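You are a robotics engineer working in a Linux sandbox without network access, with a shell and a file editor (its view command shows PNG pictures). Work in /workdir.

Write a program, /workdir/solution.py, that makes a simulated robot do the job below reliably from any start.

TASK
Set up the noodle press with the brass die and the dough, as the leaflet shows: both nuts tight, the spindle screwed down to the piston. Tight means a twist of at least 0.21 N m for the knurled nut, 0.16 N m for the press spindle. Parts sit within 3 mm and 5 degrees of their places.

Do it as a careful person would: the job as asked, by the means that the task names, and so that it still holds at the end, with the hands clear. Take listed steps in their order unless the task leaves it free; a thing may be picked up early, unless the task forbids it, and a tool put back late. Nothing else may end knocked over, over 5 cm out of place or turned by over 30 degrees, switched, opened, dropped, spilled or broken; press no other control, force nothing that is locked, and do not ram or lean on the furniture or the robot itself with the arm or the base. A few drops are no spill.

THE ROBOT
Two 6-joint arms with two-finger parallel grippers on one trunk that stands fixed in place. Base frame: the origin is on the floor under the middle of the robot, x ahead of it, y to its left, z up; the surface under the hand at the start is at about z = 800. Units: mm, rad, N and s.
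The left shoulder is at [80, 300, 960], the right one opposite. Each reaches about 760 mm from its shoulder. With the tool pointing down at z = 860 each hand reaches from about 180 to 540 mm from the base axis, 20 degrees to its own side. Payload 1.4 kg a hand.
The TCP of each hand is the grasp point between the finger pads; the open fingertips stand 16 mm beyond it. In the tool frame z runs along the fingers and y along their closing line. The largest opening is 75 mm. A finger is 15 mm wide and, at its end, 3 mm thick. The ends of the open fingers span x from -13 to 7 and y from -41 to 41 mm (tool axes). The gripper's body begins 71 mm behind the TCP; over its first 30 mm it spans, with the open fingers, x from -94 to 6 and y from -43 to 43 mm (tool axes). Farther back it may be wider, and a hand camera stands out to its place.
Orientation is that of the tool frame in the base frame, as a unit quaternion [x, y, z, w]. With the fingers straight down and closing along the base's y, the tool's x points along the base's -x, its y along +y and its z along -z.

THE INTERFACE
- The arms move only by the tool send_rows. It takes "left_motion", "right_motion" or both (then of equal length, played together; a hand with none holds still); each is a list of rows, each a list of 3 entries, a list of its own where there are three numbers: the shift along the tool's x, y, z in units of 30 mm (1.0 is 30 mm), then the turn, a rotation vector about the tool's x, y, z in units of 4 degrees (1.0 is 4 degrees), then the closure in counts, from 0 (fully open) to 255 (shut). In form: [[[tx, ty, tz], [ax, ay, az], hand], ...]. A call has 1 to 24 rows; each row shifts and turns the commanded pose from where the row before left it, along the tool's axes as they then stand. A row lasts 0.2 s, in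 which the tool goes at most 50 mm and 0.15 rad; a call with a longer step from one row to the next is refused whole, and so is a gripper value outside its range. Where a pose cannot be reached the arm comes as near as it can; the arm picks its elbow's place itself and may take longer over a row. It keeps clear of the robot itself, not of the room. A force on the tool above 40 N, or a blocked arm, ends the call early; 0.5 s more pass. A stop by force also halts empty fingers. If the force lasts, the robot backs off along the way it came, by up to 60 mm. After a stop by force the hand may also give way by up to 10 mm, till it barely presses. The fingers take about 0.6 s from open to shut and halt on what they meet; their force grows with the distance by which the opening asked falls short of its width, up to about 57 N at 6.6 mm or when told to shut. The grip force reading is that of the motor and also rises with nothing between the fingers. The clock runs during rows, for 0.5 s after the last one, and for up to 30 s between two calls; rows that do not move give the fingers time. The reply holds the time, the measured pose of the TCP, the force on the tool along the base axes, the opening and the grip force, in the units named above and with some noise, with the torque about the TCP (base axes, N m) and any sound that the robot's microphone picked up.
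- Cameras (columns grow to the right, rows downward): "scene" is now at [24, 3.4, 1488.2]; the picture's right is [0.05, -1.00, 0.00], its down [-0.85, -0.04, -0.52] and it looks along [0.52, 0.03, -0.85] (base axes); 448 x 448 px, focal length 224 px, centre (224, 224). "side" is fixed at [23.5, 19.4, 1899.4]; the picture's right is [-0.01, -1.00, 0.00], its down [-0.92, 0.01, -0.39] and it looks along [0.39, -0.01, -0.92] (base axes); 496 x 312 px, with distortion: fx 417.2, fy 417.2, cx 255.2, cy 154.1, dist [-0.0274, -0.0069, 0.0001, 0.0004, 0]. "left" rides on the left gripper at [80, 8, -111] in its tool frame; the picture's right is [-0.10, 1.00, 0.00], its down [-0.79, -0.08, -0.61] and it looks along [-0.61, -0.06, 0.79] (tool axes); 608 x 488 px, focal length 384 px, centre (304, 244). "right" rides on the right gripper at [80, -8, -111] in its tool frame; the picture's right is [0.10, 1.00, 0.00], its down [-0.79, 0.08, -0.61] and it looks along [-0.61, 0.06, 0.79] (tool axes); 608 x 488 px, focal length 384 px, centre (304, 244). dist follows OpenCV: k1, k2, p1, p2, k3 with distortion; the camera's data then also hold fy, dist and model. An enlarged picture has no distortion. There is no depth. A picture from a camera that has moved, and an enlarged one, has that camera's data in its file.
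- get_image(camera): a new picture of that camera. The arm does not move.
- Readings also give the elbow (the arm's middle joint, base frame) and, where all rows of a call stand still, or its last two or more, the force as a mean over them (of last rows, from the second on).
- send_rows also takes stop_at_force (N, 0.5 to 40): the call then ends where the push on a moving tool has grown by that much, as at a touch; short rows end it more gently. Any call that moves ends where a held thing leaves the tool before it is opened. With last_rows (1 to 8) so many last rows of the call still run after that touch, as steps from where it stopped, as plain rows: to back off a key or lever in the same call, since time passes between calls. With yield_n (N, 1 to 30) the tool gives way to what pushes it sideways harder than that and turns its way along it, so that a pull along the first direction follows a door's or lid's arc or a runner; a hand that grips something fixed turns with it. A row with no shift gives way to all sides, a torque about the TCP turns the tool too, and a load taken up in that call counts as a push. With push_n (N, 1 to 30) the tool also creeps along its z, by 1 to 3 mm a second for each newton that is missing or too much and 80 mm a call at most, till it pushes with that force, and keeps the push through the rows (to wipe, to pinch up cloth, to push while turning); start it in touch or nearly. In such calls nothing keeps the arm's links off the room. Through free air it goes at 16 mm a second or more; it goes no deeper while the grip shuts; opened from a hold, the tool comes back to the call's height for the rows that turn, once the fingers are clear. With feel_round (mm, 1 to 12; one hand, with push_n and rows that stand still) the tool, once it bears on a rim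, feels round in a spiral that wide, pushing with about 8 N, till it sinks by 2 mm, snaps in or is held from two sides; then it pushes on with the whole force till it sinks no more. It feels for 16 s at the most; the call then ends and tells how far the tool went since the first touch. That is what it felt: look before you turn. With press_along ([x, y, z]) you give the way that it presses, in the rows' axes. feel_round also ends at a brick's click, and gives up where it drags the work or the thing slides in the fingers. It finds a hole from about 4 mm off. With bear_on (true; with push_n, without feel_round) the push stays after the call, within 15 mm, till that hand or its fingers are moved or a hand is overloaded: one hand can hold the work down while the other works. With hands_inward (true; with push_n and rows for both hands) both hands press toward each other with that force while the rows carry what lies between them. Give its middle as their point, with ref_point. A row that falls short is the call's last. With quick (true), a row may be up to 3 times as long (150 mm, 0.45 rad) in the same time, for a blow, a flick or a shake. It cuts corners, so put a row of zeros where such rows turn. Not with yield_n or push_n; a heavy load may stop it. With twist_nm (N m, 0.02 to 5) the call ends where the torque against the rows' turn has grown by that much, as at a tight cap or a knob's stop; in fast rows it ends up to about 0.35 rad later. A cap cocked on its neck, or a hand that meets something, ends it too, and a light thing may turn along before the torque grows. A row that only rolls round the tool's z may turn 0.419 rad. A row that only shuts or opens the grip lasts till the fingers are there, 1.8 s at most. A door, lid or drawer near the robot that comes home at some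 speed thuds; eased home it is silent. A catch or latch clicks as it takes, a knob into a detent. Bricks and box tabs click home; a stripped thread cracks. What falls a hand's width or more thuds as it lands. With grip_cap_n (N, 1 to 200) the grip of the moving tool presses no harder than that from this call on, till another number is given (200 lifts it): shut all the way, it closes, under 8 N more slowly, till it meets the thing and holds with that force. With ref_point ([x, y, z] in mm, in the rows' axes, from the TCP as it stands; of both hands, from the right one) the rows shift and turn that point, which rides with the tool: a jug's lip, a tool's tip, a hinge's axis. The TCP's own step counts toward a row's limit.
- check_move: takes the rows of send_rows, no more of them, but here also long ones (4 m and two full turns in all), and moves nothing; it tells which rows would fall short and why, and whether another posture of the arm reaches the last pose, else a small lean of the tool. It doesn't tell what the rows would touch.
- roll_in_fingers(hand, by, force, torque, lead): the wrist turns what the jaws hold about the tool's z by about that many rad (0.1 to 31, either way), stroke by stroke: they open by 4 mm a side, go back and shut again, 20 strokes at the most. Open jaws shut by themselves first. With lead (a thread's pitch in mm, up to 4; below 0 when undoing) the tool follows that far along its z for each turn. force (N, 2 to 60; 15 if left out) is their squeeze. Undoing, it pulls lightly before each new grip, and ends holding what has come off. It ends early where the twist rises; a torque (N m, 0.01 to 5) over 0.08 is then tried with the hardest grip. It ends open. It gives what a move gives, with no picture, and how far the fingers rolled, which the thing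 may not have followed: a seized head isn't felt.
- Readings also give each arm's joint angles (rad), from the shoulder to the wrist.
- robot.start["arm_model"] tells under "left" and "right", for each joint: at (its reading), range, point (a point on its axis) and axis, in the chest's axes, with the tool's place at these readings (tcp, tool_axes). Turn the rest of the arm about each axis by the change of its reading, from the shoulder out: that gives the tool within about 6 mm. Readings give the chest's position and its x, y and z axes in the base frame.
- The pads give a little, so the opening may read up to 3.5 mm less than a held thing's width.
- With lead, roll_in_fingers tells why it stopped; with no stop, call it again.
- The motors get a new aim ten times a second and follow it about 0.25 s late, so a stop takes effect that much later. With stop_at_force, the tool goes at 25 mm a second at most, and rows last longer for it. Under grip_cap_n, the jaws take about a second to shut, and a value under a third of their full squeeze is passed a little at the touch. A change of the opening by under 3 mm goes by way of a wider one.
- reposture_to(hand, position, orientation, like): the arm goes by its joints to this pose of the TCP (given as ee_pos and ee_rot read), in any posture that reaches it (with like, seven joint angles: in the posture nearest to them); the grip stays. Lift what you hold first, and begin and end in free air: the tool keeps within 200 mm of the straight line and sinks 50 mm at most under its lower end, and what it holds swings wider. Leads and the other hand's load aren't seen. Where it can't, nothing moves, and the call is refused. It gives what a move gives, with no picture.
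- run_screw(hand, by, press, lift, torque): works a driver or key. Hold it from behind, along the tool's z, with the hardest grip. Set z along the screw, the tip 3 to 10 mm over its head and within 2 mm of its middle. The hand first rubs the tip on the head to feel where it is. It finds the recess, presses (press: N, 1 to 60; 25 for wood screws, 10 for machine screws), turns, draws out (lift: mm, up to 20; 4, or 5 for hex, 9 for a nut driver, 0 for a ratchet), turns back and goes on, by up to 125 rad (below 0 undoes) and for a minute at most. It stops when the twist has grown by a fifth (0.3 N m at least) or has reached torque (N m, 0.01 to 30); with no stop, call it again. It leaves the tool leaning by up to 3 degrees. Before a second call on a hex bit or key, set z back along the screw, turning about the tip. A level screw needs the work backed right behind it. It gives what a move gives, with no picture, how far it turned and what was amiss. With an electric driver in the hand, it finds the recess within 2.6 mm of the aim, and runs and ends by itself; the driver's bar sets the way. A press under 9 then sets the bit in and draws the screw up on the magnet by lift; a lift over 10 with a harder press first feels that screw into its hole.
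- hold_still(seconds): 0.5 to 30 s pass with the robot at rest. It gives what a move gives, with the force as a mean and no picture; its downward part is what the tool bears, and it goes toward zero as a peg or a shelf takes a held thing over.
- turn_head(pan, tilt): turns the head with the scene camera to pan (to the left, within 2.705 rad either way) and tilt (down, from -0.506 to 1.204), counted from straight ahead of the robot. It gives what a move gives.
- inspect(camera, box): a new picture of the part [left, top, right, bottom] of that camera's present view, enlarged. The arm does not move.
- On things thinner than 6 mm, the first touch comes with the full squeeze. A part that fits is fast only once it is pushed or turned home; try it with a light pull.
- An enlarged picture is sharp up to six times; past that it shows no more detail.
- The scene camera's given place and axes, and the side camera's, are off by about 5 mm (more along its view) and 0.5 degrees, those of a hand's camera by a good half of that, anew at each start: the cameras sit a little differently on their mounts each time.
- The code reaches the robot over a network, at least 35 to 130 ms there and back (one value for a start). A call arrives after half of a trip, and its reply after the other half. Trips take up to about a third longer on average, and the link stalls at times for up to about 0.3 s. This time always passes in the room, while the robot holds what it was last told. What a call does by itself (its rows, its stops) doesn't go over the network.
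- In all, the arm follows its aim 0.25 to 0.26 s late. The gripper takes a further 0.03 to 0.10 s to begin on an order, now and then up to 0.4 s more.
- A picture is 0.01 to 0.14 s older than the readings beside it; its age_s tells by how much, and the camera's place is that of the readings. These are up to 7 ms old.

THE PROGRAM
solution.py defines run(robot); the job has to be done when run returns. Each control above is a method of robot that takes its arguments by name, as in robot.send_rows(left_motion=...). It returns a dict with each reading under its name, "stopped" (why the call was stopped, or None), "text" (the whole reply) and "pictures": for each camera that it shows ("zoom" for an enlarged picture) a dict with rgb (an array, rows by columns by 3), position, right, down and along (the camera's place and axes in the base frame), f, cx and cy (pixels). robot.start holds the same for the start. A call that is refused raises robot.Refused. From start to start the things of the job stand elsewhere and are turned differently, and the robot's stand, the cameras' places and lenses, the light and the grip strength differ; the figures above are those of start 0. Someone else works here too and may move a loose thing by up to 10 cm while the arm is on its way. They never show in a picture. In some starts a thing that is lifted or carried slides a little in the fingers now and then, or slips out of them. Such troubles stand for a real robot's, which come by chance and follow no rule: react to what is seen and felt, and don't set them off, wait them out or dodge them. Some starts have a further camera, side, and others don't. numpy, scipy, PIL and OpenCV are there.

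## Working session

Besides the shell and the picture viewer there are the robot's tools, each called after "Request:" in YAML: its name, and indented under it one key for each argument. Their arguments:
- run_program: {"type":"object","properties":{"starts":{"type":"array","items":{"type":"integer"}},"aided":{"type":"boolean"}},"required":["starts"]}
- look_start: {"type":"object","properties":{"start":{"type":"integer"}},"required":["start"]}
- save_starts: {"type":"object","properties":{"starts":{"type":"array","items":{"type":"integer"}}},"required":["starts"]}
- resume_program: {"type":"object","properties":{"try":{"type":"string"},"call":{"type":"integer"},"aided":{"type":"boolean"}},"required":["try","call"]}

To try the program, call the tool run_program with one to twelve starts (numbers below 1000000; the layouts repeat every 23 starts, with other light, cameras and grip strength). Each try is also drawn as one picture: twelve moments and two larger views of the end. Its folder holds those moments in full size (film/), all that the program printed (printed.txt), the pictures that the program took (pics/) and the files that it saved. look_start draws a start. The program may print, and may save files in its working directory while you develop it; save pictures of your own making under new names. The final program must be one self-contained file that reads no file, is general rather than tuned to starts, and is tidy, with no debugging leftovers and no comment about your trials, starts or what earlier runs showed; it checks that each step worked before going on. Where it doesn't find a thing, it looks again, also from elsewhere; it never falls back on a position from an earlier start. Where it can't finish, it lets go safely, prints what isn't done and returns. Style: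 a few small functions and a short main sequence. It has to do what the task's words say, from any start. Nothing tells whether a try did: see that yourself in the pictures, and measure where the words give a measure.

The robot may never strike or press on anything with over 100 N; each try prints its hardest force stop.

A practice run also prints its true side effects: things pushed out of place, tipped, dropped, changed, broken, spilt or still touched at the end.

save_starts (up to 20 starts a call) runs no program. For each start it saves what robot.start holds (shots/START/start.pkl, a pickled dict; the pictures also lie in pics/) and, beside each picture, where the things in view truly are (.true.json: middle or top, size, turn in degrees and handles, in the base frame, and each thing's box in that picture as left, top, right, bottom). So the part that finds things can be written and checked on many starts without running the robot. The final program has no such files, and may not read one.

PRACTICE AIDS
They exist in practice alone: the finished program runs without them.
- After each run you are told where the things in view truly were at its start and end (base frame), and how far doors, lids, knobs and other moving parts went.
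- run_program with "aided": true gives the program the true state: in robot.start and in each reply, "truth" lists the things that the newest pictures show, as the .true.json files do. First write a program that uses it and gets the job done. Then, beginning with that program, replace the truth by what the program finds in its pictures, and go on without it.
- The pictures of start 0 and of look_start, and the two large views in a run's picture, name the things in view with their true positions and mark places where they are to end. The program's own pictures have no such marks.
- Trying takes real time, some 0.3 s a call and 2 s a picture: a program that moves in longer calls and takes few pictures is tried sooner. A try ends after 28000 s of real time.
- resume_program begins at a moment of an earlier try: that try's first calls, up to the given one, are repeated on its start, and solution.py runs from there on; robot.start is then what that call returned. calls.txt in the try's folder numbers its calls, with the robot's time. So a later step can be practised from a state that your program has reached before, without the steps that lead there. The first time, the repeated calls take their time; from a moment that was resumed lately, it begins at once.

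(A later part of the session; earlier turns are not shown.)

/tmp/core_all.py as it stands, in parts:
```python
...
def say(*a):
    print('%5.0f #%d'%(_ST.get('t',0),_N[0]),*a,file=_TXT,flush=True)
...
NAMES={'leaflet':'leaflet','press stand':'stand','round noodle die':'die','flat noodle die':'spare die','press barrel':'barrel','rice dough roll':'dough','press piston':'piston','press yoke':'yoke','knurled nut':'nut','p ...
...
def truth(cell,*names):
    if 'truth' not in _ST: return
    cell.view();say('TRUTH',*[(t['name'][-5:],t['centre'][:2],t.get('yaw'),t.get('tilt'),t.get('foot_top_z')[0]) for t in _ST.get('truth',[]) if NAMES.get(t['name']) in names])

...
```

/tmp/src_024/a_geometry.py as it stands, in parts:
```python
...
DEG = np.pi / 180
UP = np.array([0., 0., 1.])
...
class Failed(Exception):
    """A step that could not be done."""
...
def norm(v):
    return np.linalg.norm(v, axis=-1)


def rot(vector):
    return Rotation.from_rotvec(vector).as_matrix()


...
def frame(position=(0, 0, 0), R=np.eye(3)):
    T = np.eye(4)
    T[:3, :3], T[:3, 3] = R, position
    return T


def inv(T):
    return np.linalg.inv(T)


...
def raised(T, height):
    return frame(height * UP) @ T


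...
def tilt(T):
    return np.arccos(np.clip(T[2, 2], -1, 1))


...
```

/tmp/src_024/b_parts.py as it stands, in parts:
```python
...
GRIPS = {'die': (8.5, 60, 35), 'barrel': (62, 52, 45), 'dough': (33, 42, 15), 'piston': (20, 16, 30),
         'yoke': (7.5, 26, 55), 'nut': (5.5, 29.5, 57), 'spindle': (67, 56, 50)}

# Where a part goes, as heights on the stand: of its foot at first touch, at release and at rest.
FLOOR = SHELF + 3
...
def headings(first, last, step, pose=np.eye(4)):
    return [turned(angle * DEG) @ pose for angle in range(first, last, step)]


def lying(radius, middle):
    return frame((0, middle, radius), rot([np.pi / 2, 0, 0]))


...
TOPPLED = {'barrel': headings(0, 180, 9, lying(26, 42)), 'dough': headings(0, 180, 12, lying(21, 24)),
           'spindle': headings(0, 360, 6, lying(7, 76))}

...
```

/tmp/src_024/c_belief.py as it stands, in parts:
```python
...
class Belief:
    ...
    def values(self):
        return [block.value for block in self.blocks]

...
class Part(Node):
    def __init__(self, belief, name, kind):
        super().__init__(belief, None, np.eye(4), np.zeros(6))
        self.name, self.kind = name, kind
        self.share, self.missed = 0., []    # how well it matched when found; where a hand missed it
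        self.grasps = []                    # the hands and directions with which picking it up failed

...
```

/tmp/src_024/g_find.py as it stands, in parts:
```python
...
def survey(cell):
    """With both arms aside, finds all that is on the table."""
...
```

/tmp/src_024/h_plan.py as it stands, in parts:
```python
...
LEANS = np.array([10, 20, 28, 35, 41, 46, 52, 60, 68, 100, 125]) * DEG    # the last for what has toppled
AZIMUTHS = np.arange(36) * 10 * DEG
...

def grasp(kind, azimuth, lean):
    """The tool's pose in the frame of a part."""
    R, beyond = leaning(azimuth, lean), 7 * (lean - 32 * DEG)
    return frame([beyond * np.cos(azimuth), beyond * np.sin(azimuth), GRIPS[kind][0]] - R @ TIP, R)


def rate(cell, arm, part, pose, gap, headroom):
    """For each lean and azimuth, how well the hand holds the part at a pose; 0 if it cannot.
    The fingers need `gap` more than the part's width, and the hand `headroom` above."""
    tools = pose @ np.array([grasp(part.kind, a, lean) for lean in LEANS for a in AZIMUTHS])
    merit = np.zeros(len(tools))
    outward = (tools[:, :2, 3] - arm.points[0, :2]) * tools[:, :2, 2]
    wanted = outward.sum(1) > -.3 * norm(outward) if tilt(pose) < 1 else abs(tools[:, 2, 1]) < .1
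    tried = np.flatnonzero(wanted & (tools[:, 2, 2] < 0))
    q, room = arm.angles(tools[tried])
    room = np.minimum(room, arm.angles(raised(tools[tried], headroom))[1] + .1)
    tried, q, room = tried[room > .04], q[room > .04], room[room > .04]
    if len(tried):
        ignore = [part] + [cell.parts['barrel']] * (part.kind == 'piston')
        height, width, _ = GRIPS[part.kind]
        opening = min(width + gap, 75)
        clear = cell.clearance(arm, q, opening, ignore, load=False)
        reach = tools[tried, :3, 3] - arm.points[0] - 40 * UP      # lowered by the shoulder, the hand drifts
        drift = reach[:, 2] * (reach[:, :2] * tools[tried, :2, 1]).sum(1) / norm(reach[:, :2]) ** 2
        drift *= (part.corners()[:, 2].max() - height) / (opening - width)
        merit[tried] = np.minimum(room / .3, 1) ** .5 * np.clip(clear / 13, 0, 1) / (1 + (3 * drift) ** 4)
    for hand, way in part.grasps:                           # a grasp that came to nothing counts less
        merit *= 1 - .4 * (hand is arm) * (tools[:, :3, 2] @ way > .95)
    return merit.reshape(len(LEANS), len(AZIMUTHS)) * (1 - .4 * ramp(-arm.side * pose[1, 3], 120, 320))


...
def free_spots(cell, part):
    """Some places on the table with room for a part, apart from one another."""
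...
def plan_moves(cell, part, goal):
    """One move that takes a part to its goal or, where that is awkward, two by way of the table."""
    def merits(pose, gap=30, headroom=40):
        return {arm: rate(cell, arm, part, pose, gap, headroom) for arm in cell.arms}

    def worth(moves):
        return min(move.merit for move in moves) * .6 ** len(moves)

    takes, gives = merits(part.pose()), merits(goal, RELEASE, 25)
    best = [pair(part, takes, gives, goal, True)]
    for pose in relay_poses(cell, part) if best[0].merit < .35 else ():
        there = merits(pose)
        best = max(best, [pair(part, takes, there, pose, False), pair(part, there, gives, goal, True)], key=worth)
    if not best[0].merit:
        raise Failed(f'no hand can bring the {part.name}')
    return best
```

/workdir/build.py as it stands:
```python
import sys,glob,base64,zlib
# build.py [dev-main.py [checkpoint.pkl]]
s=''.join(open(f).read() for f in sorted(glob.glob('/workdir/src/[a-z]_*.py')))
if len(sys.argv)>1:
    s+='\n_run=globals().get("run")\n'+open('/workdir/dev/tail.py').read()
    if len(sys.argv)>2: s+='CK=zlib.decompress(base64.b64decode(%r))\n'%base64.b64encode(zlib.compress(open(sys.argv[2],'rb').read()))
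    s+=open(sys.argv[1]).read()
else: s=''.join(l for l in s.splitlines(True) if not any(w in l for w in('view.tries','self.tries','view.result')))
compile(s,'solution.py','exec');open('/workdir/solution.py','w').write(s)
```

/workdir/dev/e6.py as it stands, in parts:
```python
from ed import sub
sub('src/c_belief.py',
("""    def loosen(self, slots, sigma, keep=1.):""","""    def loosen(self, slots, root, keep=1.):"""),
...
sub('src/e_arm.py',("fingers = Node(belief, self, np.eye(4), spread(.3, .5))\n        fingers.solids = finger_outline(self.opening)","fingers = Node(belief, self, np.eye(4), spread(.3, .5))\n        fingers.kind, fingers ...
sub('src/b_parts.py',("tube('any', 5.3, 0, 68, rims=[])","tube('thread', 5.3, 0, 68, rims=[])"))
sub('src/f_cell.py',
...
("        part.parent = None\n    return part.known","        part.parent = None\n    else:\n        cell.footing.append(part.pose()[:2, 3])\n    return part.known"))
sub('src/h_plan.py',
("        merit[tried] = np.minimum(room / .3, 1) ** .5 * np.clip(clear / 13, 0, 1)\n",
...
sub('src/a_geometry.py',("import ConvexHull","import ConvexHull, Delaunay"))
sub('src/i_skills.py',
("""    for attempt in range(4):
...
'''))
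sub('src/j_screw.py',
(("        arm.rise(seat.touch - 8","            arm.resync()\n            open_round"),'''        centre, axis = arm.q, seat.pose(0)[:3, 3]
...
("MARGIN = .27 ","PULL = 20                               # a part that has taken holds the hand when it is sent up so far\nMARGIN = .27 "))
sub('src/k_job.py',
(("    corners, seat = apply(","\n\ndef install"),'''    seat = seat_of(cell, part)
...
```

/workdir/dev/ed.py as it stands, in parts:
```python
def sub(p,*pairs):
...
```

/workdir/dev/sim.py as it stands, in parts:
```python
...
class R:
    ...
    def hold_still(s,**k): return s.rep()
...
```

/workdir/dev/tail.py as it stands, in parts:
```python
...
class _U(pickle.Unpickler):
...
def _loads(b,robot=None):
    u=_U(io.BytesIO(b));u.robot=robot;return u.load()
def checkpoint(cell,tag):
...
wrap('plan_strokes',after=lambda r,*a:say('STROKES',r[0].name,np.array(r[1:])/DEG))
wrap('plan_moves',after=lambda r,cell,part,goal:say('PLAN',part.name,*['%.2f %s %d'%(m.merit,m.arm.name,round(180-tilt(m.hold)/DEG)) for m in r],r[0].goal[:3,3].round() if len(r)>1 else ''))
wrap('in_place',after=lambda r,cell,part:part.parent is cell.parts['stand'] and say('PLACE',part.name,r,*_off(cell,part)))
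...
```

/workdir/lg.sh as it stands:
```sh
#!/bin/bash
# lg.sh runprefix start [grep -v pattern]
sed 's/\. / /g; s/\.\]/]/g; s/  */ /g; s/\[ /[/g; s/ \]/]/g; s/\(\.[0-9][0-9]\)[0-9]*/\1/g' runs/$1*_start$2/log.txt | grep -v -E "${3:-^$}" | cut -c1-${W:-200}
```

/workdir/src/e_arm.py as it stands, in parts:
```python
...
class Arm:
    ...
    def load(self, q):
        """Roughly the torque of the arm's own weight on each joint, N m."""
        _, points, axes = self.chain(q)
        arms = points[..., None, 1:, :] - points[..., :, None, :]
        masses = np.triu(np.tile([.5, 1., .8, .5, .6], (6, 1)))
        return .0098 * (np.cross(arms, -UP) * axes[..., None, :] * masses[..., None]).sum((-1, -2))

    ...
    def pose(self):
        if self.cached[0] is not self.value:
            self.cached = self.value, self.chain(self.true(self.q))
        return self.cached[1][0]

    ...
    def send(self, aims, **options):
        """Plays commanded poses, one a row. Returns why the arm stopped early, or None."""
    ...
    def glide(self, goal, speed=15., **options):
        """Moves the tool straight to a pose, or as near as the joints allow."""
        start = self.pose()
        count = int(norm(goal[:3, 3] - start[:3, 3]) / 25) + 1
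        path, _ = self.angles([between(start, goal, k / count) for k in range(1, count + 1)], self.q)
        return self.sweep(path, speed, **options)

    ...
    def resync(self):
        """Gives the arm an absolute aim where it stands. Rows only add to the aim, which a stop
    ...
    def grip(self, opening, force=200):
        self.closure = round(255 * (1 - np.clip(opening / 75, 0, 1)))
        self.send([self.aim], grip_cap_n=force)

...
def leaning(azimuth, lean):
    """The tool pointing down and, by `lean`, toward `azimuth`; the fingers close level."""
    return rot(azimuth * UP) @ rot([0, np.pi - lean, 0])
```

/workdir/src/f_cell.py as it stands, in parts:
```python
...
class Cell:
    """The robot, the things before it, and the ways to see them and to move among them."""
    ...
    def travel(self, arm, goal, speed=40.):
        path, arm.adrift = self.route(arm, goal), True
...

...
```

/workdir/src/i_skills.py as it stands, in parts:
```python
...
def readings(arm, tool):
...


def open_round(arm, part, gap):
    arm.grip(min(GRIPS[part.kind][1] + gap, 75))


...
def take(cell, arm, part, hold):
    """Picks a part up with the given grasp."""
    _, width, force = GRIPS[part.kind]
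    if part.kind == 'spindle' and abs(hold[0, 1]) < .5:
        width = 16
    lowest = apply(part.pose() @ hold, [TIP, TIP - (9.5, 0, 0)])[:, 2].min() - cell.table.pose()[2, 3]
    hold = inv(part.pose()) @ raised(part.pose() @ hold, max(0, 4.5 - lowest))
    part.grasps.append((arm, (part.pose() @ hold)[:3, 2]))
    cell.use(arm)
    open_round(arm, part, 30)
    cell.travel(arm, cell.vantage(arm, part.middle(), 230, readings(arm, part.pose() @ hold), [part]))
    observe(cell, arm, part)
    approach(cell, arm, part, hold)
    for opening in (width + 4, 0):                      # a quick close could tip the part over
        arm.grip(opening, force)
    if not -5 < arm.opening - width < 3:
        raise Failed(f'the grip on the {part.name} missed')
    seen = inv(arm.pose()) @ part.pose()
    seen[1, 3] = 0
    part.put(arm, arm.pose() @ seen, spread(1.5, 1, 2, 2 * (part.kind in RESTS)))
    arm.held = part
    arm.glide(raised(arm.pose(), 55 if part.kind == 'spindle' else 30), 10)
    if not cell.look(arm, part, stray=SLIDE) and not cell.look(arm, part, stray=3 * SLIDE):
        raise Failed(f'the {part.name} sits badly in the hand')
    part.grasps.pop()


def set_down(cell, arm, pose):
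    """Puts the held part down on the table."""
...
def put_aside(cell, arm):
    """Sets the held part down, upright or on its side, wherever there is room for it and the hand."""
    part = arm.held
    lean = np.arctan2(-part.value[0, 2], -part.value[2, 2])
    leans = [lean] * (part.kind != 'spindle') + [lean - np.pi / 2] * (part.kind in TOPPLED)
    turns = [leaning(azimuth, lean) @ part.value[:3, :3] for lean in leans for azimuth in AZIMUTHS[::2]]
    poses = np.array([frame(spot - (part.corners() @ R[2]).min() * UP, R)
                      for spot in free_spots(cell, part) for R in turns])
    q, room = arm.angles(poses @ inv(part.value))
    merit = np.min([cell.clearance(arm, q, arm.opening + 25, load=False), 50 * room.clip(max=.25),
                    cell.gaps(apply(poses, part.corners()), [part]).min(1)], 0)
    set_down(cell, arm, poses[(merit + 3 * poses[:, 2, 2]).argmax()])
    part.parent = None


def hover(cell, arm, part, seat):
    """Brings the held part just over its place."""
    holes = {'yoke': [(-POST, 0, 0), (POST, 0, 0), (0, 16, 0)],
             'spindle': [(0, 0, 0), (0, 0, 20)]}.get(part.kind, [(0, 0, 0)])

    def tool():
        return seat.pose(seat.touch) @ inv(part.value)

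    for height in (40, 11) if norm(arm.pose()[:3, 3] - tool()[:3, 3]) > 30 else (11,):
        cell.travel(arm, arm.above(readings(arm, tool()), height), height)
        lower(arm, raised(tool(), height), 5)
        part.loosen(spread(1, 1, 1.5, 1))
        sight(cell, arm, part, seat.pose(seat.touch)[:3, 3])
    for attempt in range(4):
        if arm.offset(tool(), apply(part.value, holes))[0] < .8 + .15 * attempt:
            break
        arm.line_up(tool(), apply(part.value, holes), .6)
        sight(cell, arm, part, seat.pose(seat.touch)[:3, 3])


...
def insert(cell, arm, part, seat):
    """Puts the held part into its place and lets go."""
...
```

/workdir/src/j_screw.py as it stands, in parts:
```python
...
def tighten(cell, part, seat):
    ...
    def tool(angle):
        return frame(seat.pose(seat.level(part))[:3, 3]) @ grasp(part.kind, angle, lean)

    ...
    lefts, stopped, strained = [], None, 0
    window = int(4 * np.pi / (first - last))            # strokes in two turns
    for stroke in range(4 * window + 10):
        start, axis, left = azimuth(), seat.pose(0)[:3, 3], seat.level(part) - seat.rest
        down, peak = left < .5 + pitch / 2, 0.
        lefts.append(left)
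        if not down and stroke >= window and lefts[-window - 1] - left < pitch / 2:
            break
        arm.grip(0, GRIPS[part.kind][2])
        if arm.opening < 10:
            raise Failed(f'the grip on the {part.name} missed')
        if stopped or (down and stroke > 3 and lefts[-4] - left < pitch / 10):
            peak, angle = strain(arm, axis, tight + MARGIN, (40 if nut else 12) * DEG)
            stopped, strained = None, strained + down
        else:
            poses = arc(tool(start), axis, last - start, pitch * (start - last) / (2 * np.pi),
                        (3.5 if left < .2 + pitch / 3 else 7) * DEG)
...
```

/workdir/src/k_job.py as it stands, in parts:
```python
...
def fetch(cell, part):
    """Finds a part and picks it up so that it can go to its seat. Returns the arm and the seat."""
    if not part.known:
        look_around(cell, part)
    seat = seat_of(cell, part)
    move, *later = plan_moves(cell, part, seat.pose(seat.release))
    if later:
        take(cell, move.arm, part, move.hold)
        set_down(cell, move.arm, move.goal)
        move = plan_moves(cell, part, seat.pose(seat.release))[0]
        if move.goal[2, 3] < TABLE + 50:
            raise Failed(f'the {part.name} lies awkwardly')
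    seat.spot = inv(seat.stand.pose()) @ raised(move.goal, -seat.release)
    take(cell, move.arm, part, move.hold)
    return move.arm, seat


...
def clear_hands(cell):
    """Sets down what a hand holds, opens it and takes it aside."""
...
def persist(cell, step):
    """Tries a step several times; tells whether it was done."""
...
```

View /workdir/v/a.png

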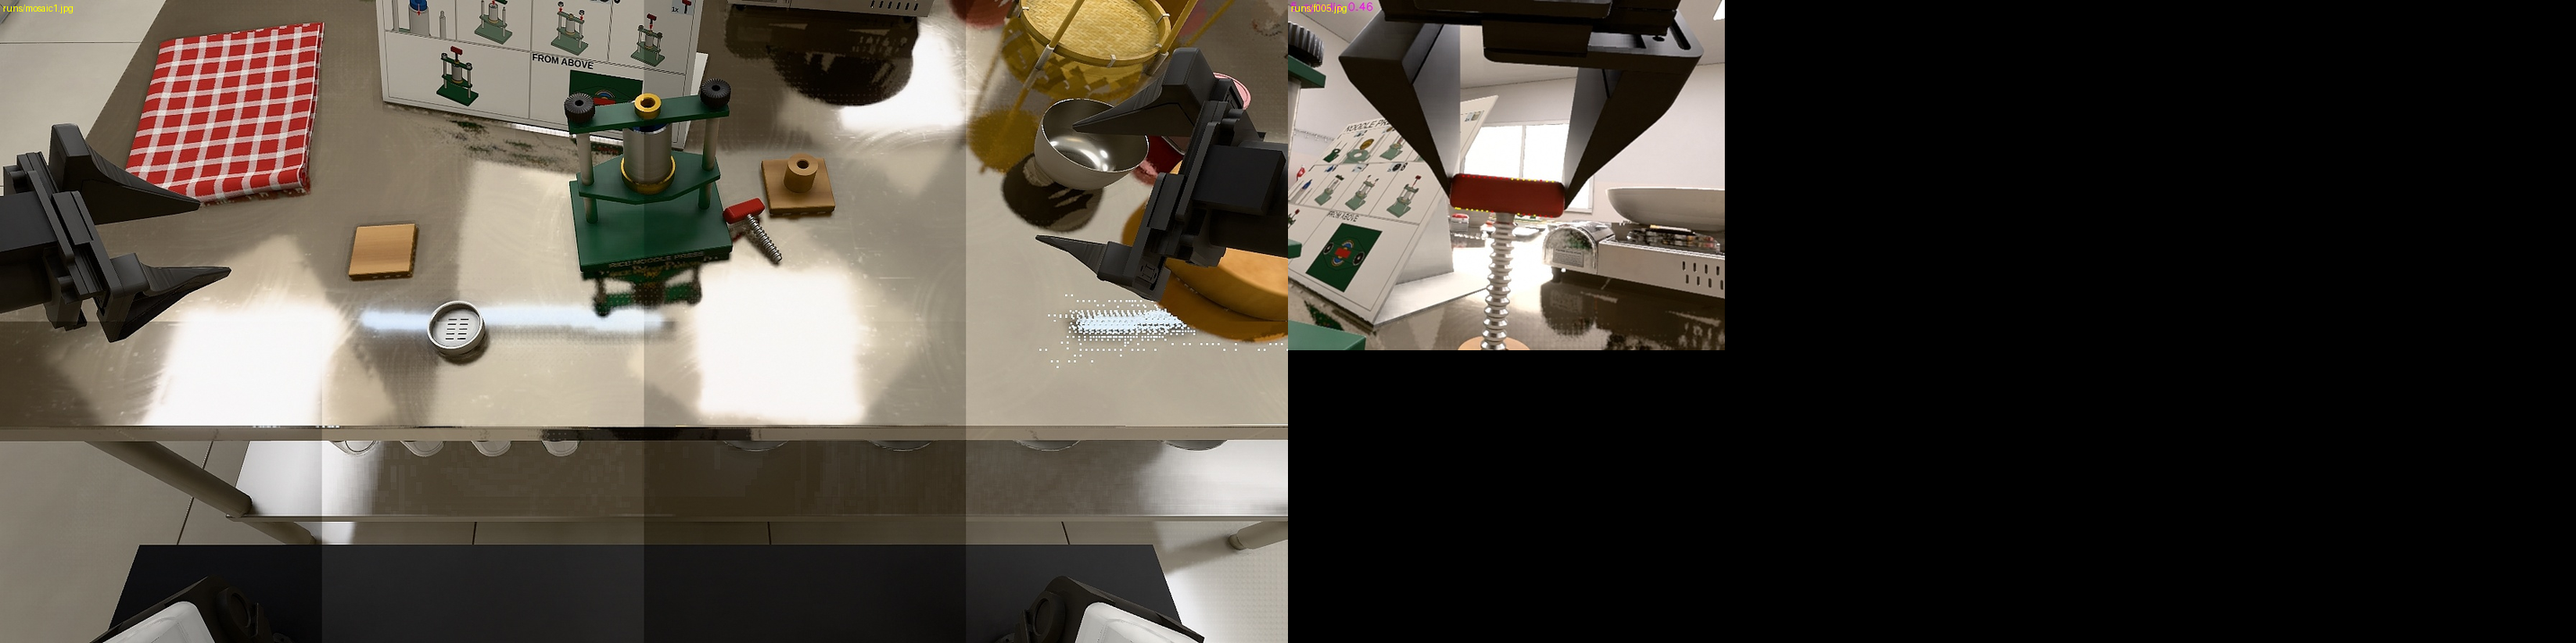

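```bash
cd /workdir; cat > dev/m13.py <<'EOF'
def dev(robot):
    cell=Cell(robot)
    for arm in cell.arms:
        arm.resync();arm.glide(frame((400, 300 * arm.side, 1050), leaning(0, 25 * DEG)), 40)
    rng=np.random.default_rng(1)
    for name in ('nut','second nut','piston','die','yoke'):
        p=cell.parts[name]
        def get():
            survey(cell)
            if not p.known: raise Failed('unknown')
            spots=free_spots(cell,p);best=0,None,None
            for arm in cell.arms:
                m=rate(cell,arm,p,p.pose(),30,40);m[[0,1,6,7,8,9,10]]*=.3
                if m.max()>best[0]: l,a=np.unravel_index(m.argmax(),m.shape);best=m.max(),arm,grasp(p.kind,AZIMUTHS[a],LEANS[l])
            take(cell,best[1],p,best[2]);_ST['got']=best[1],spots[0],np.pi-tilt(best[2])
        for k in range(4):
            try: get()
            except Failed as e: say('FAIL',e);clear_hands(cell);break
            arm,spot,lean=_ST['got'];dx,dy=spot[:2]-arm.points[0,:2];H=rng.uniform(100,170) if name=='die' else rng.uniform(130,230)
            T=frame(spot+H*UP,leaning(np.arctan2(dy,dx),lean+rng.uniform(-.15,.15)))
            try: cell.travel(arm,readings(arm,frame((-40,0,0))@T))
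            except Failed as e: say('FAIL',e);clear_hands(cell);continue
            arm.held=None;p.parent=None;arm.closure=0;arm.send([frame((25*j,0,0))@arm.aim for j in (1,2,3)]);say('DROPPED',name,round(H),spot);robot.hold_still(seconds=1.)
            clear_hands(cell);truth(cell,p.kind)
            ts=[t for t in _ST['truth'] if NAMES.get(t['name'])==p.kind]
            if not ts or min(ts,key=lambda t:norm(spot[:2]-t['centre'][:2]))['tilt']>20: p.parent=None;break
EOF
python3 build.py dev/m13.py
```

```text
(no output)
```

Request:
run_program:
  starts: [72,78]
  aided: true

```text
start 72: the program ran to its end; ended at 818 s after 545 calls; force stops 0; side effects: np yoke is still touched; np nut1 is still touched; np die was dropped, not set down; np yoke was dropped, not set down; picture: runs/027_start72/film.png
truly, at the start (base frame, mm): press stand middle [412.0, -61.0, 895.0], turned -85.0 degrees; round noodle die middle [285.0, 38.0, 810.0], turned -71.0 degrees; press barrel middle [544.0, 72.0, 842.0], turned -7.0 degrees; rice dough roll middle [255.0, 353.0, 824.0], turned 157.0 degrees; press piston middle [459.0, 123.0, 817.0], turned -76.0 degrees; press yoke middle [331.0, -407.0, 809.0], turned -99.0 degrees; knurled nut middle [235.0, -103.0, 808.0], turned 135.0 degrees; knurled nut middle [548.0, -59.0, 808.0], turned 63.0 degrees; press spindle middle [480.0, -289.0, 854.0], turned -57.0 degrees; dough board middle [410.0, 260.0, 804.0], turned -86.0 degrees; spindle block middle [480.0, -289.0, 822.0], turned -72.0 degrees; flat noodle die middle [300.0, 155.0, 810.0], turned -90.0 degrees; steel bowl middle [540.0, -595.0, 830.0], turned 90.0 degrees; tea towel middle [650.0, 518.0, 803.0]; leaflet middle [716.0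, 103.0, 933.0], turned -82.0 degrees
truly, at the end (base frame, mm): press stand middle [412.0, -61.0, 895.0], turned -85.0 degrees; round noodle die middle [361.0, 135.0, 810.0], turned -57.0 degrees; press barrel middle [544.0, 72.0, 842.0], turned -7.0 degrees; rice dough roll middle [255.0, 353.0, 824.0], turned 157.0 degrees; press piston middle [391.0, 240.0, 816.0], turned -179.0 degrees; press yoke middle [227.0, -155.0, 839.0], turned -10.0 degrees; knurled nut middle [216.0, -59.0, 808.0], turned 146.0 degrees; knurled nut middle [73.0, -91.0, 148.0], turned -77.0 degrees; press spindle middle [480.0, -289.0, 854.0], turned -57.0 degrees; flat noodle die middle [295.0, 156.0, 810.0], turned -93.0 degrees; spindle block middle [480.0, -289.0, 822.0], turned -72.0 degrees; dough board middle [413.0, 287.0, 804.0], turned -102.0 degrees
truly, parts that move: shiny gas stove cartridge lid turns from 0 (shut) to 105 (open) degrees: -0 at the start, -0 to -0 on the way, -0 at the end

start 78: the program ran to its end; ended at 435 s after 245 calls; force stops 0; side effects: np die on the floor; np nut1 on the floor; picture: runs/027_start78/film.png
truly, at the start (base frame, mm): press stand middle [442.0, -144.0, 895.0], turned 176.0 degrees; round noodle die middle [596.0, 187.0, 810.0], turned -95.0 degrees; press barrel middle [472.0, 68.0, 842.0], turned 125.0 degrees; rice dough roll middle [274.0, 106.0, 824.0], turned 123.0 degrees; press piston middle [395.0, -17.0, 817.0], turned 28.0 degrees; press yoke middle [352.0, -414.0, 809.0], turned -159.0 degrees; knurled nut middle [611.0, -308.0, 808.0], turned -134.0 degrees; knurled nut middle [286.0, -280.0, 808.0], turned 54.0 degrees; press spindle middle [498.0, -316.0, 854.0], turned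 -91.0 degrees; spindle block middle [498.0, -316.0, 822.0], turned -106.0 degrees; dough board middle [460.0, 210.0, 804.0], turned -86.0 degrees; flat noodle die middle [350.0, 105.0, 810.0], turned -90.0 degrees; tea towel middle [700.0, 468.0, 803.0]; steel bowl middle [590.0, -645.0, 830.0], turned 90.0 degrees
truly, at the end (base frame, mm): press stand middle [442.0, -144.0, 895.0], turned 176.0 degrees; round noodle die middle [244.0, 8.0, 55.0], turned -5.0 degrees; press barrel middle [472.0, 68.0, 842.0], turned 125.0 degrees; rice dough roll middle [274.0, 106.0, 824.0], turned 123.0 degrees; press piston middle [388.0, 65.0, 816.0], turned 150.0 degrees; press yoke middle [188.0, 10.0, 60.0], turned 89.0 degrees; knurled nut middle [611.0, -308.0, 808.0], turned -134.0 degrees; knurled nut middle [127.0, 415.0, 8.0], turned -93.0 degrees; press spindle middle [498.0, -316.0, 854.0], turned -91.0 degrees; flat noodle die middle [350.0, 105.0, 810.0], turned -90.0 degrees; dough board middle [460.0, 210.0, 804.0], turned -86.0 degrees; spindle block middle [498.0, -316.0, 822.0], turned -106.0 degrees
truly, parts that move: shiny gas stove cartridge lid turns from 0 (shut) to 105 (open) degrees: -0 at the start, -0 to -0 on the way, -0 at the end
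```

```bash
cd /workdir; for s in 72 78; do W=170 ./lg.sh 027 $s | grep -E "DROPPED|TRUTH|FAIL|Error|line " | cut -c6-; done
```

```text
45 DROPPED nut 181 [260 -80 800.18]
#51 TRUTH ('d nut', [223.0, -87.0], 173.0, 0, 800.0) ('d nut', [548.0, -59.0], 63.0, 0, 800.0)
#79 DROPPED nut 144 [260 -80 801.41]
#85 TRUTH ('d nut', [330.0, -239.0], -19.0, 0, 800.0) ('d nut', [548.0, -59.0], 63.0, 0, 800.0)
#116 DROPPED nut 161 [260 -80 801.8]
#122 TRUTH ('d nut', [226.0, -83.0], 81.0, 0, 800.0) ('d nut', [548.0, -59.0], 63.0, 0, 800.0)
#148 DROPPED nut 213 [260 -80 801.76]
#156 TRUTH ('d nut', [223.0, -84.0], 149.0, 0, 800.0) ('d nut', [548.0, -59.0], 63.0, 0, 800.0)
#188 DROPPED second nut 185 [260 -180 801.96]
#196 TRUTH ('d nut', [223.0, -84.0], 149.0, 0, 800.0) ('d nut', [73.0, -91.0], -77.0, 0, 140.0)
#205 FAIL unknown
#234 DROPPED piston 205 [420 120 802.21]
#240 TRUTH ('iston', [383.0, 120.0], -83.0, 0, 800.0)
#266 DROPPED piston 163 [420 120 802.2]
#272 TRUTH ('iston', [382.0, 137.0], 148.0, 125, 788.0)
#298 DROPPED die 121 [420 120 802.01]
#304 TRUTH ('e die', [400.0, 154.0], -49.0, 0, 800.0)
#330 DROPPED die 109 [420 120 802.02]
#336 TRUTH ('e die', [380.0, 119.0], -56.0, 0, 800.0)
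#362 DROPPED die 114 [420 120 801.84]
#368 TRUTH ('e die', [364.0, 132.0], -56.0, 0, 800.0)
#396 DROPPED die 153 [420 120 801.73]
#402 TRUTH ('e die', [361.0, 135.0], -57.0, 0, 800.0)
#429 DROPPED yoke 179 [260 -180 801.65]
#435 TRUTH (' yoke', [234.0, -198.0], -102.0, 0, 800.0)
#467 DROPPED yoke 226 [480 160 801.12]
#473 TRUTH (' yoke', [431.0, 165.0], -18.0, 0, 800.0)
#502 DROPPED yoke 184 [260 -160 801.2]
#508 TRUTH (' yoke', [222.0, -163.0], -69.0, 0, 800.0)
#539 DROPPED yoke 146 [260 -160 801.16]
#545 TRUTH (' yoke', [227.0, -155.0], -10.0, 22, 800.0)
32 FAIL the nut is not where it was
#68 DROPPED second nut 181 [280 -20 799.59]
#74 TRUTH ('d nut', [611.0, -308.0], -134.0, 0, 800.0) ('d nut', [127.0, 415.0], -93.0, 0, 0.0)
#85 FAIL unknown
#115 DROPPED piston 144 [300 0 799.97]
#121 TRUTH ('iston', [282.0, 11.0], -88.0, 125, 781.0)
#157 DROPPED die 122 [300 0 799.72]
#163 TRUTH ('e die', [275.0, 9.0], -147.0, 0, 800.0)
#191 DROPPED die 158 [300 0 799.28]
#197 TRUTH ('e die', [243.0, 6.0], -6.0, 19, 34.0)
#208 FAIL unknown
#237 DROPPED yoke 185 [300 0 799.16]
#245 TRUTH (' yoke', [188.0, 10.0], 89.0, 90, 46.0)
```

```bash
cd /workdir; python3 - <<'EOF'
import sys;sys.path.insert(0,'dev')
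from ed import sub
sub('src/b_parts.py',
 ("""def lying(radius, middle):
    return frame((0, middle, radius), rot([np.pi / 2, 0, 0]))""","""def lying(height, middle, angle=90):
    return frame((0, middle, height), rot([angle * DEG, 0, 0]))"""),
 ("""           'spindle': headings(0, 360, 6, lying(7, 76))}""","""           'spindle': headings(0, 360, 6, lying(7, 76)), 'piston': headings(0, 360, 12, lying(26, 8, 125))}"""),
 ("""'nut': (5.5, 29.5, 57), 'spindle': (67, 56, 50)}
""","""'nut': (5.5, 29.5, 57), 'spindle': (67, 56, 50)}
SHAFT = (28, 13, 40)                    # a fallen spindle may have to be taken by its thread
"""))
sub('src/c_belief.py',("""        self.name, self.kind = name, kind
""","""        self.name, self.kind, self.grip = name, kind, GRIPS.get(kind)
"""))
sub('src/h_plan.py',
 ("def grasp(kind, azimuth, lean):","def grasp(part, azimuth, lean):"),("GRIPS[kind][0]] - R","part.grip[0]] - R"),
 ("grasp(part.kind,","grasp(part,"),("height, width, _ = GRIPS[part.kind]","height, width, _ = part.grip"),
 ("""    if not best[0].merit:
        raise Failed(f'no hand can bring the {part.name}')
""",""))
sub('src/i_skills.py',("GRIPS[part.kind][1] + gap","part.grip[1] + gap"),("_, width, force = GRIPS[part.kind]","_, width, force = part.grip"),
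 ("arm.glide(raised(arm.pose(), 55 if part.kind == 'spindle' else 30), 10)","arm.glide(raised(arm.pose(), 70 if part.kind == 'spindle' else 30), 10)"),
 ("""    \"\"\"Sets the held part down, upright or on its side, wherever there is room for it and the hand.\"\"\"""",
  """    \"\"\"Sets the held part down wherever there is room for it and the hand: upright, on its side or,
    the piston, tipped so little that it rights itself.\"\"\""""),
 ("""    leans = [lean] * (part.kind != 'spindle') + [lean - np.pi / 2] * (part.kind in TOPPLED)
""","""    leans = {'spindle': [lean - np.pi / 2], 'piston': [min(lean, np.pi / 4)]}.get(
        part.kind, [lean] + [lean - np.pi / 2] * (part.kind in TOPPLED))
"""),
 ("""def hover(""","""def rescue(cell, part):
    \"\"\"Takes a part out of an awkward spot, by whatever grasp there is room for.\"\"\"
    part.grip = SHAFT if part.kind == 'spindle' and tilt(part.pose()) > 1 else part.grip
    try:
        merit = np.array([rate(cell, arm, part, part.pose(), 30, 40) for arm in cell.arms])
        merit *= (np.cos(LEANS / 2) * (LEANS < 2))[:, None]
        if not merit.any():
            raise Failed(f'no hand can take the {part.name}')
        hand, lean, azimuth = np.unravel_index(merit.argmax(), merit.shape)
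        take(cell, cell.arms[hand], part, grasp(part, AZIMUTHS[azimuth], LEANS[lean]))
        put_aside(cell, cell.arms[hand])
    finally:
        part.grip = GRIPS[part.kind]


def hover("""))
sub('src/j_screw.py',("grasp(part.kind,","grasp(part,"),("GRIPS[part.kind][2]","part.grip[2]"))
sub('src/k_job.py',
 (("    move, *later = plan_moves","    seat.spot"),"""    moves = plan_moves(cell, part, seat.pose(seat.release))
    if len(moves) > 1:
        take(cell, moves[0].arm, part, moves[0].hold)
        set_down(cell, moves[0].arm, moves[0].goal)
        moves = plan_moves(cell, part, seat.pose(seat.release))
    move = moves[0]
    if not move.merit:
        rescue(cell, part)
    if not move.merit or len(moves) > 1:
        raise Failed(f'the {part.name} lay awkwardly')
"""))
sub('dev/tail.py',("(m.merit,m.arm.name,round(180-tilt(m.hold)/DEG)) for m in r]","(m.merit,m.arm.name,round(180-tilt(m.hold)/DEG)) for m in r if m.merit]"),
 ("    u=_U(io.BytesIO(b));u.robot=robot;return u.load()","""    u=_U(io.BytesIO(b));u.robot=robot;r=u.load()
    for p in (r[0] if isinstance(r,tuple) else r).parts.values(): p.grip=GRIPS.get(p.kind)
    return r"""))
EOF
grep -n "GRIPS\[" src/*.py; cat > dev/m14.py <<'EOF'
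def dev(robot):
    cell=Cell(robot)
    for arm in cell.arms:
        arm.resync();arm.glide(frame((400, 300 * arm.side, 1050), leaning(0, 25 * DEG)), 40)
    rng=np.random.default_rng(int(robot.start['left_ee_pos'][0]*10))
    for name,n in (('piston',4),('spindle',4)):
        p=cell.parts[name]
        def get():
            survey(cell);_ST['got']=fetch(cell,p)
        for k in range(n+1):
            if not persist(cell,get): say('GAVE UP');break
            arm,seat=_ST['got'];say('GOT',name,round(180-tilt(inv(p.value))/DEG))
            if k==n: put_aside(cell,arm);break
            spots=[s for s in free_spots(cell,p) if s[0]>=340];spot=spots[rng.integers(len(spots))];lean=np.arctan2(-p.value[0,2],-p.value[2,2])
            dx,dy=spot[:2]-arm.points[0,:2];az=np.arctan2(dy,dx)+rng.uniform(-.9,.9)
            T=frame(spot+(95 if name=='spindle' else 70)*UP,leaning(az,lean-rng.choice([-1,1])*.3 if name=='spindle' else max(lean-1.6,-.9)))
            try: cell.travel(arm,readings(arm,T))
            except Failed as e: say('FAIL',e);clear_hands(cell);continue
            arm.held=None;p.parent=None;arm.grip(75);say('DROPPED',name,spot);robot.hold_still(seconds=1.)
            clear_hands(cell);truth(cell,p.kind)
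EOF
python3 build.py dev/m8.py; timeout 500 python3 dev/sim.py 11 10; grep -E "PRINT|Trace|Error|DONE" /tmp/simrun/log.txt; python3 build.py dev/m14.py
```

```text
src/i_skills.py:151:        part.grip = GRIPS[part.kind]
0.  -0.6]

   42 #58 DONE die [ 0.  0. 79.] tilt 0.0
   70 #104 DONE barrel [ 0.  0. 88.] tilt 0.0
   92 #142 DONE dough [ 0.  0. 88.] tilt 0.0
  119 #187 DONE piston [  0.   0. 136.] tilt 0.0
  148 #231 DONE yoke [  0.    0.  174.3] tilt 0.0
  193 #294 DONE nut [ -0.    0.  178.6] tilt 0.0
  244 #359 DONE second nut [  0.    0.  178.9] tilt 0.0
  374 #502 DONE spindle [  0.    0.  168.3] tilt 0.0
```

```bash
cd /workdir; ls; cat dev/m14.py; wc -l src/*.py; ls runs | tail -30
```

```text
build.py
dev
kin.py
lg.sh
mont.py
pics
runs
shots
solution.py
src
start0
v
def dev(robot):
    cell=Cell(robot)
    for arm in cell.arms:
        arm.resync();arm.glide(frame((400, 300 * arm.side, 1050), leaning(0, 25 * DEG)), 40)
    rng=np.random.default_rng(int(robot.start['left_ee_pos'][0]*10))
    for name,n in (('piston',4),('spindle',4)):
        p=cell.parts[name]
        def get():
            survey(cell);_ST['got']=fetch(cell,p)
        for k in range(n+1):
            if not persist(cell,get): say('GAVE UP');break
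            arm,seat=_ST['got'];say('GOT',name,round(180-tilt(inv(p.value))/DEG))
            if k==n: put_aside(cell,arm);break
            spots=[s for s in free_spots(cell,p) if s[0]>=340];spot=spots[rng.integers(len(spots))];lean=np.arctan2(-p.value[0,2],-p.value[2,2])
            dx,dy=spot[:2]-arm.points[0,:2];az=np.arctan2(dy,dx)+rng.uniform(-.9,.9)
            T=frame(spot+(95 if name=='spindle' else 70)*UP,leaning(az,lean-rng.choice([-1,1])*.3 if name=='spindle' else max(lean-1.6,-.9)))
            try: cell.travel(arm,readings(arm,T))
            except Failed as e: say('FAIL',e);clear_hands(cell);continue
            arm.held=None;p.parent=None;arm.grip(75);say('DROPPED',name,spot);robot.hold_still(seconds=1.)
            clear_hands(cell);truth(cell,p.kind)
  190 src/a_geometry.py
  105 src/b_parts.py
   94 src/c_belief.py
  289 src/d_vision.py
  270 src/e_arm.py
  176 src/f_cell.py
  144 src/g_find.py
  119 src/h_plan.py
  202 src/i_skills.py
  115 src/j_screw.py
  108 src/k_job.py
 1812 total
022_start34
022_start36
023_start47
023_start48
023_start49
023_start52
023_start54
023_start58
023_start60
023_start61
023_start62
023_start63
023_start64
023_start65
024_start69
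024_start72
024_start73
024_start74
024_start75
024_start76
024_start78
024_start79
024_start80
024_start82
024_start88
024_start89
025_start79
026_start79
027_start72
027_start78
```

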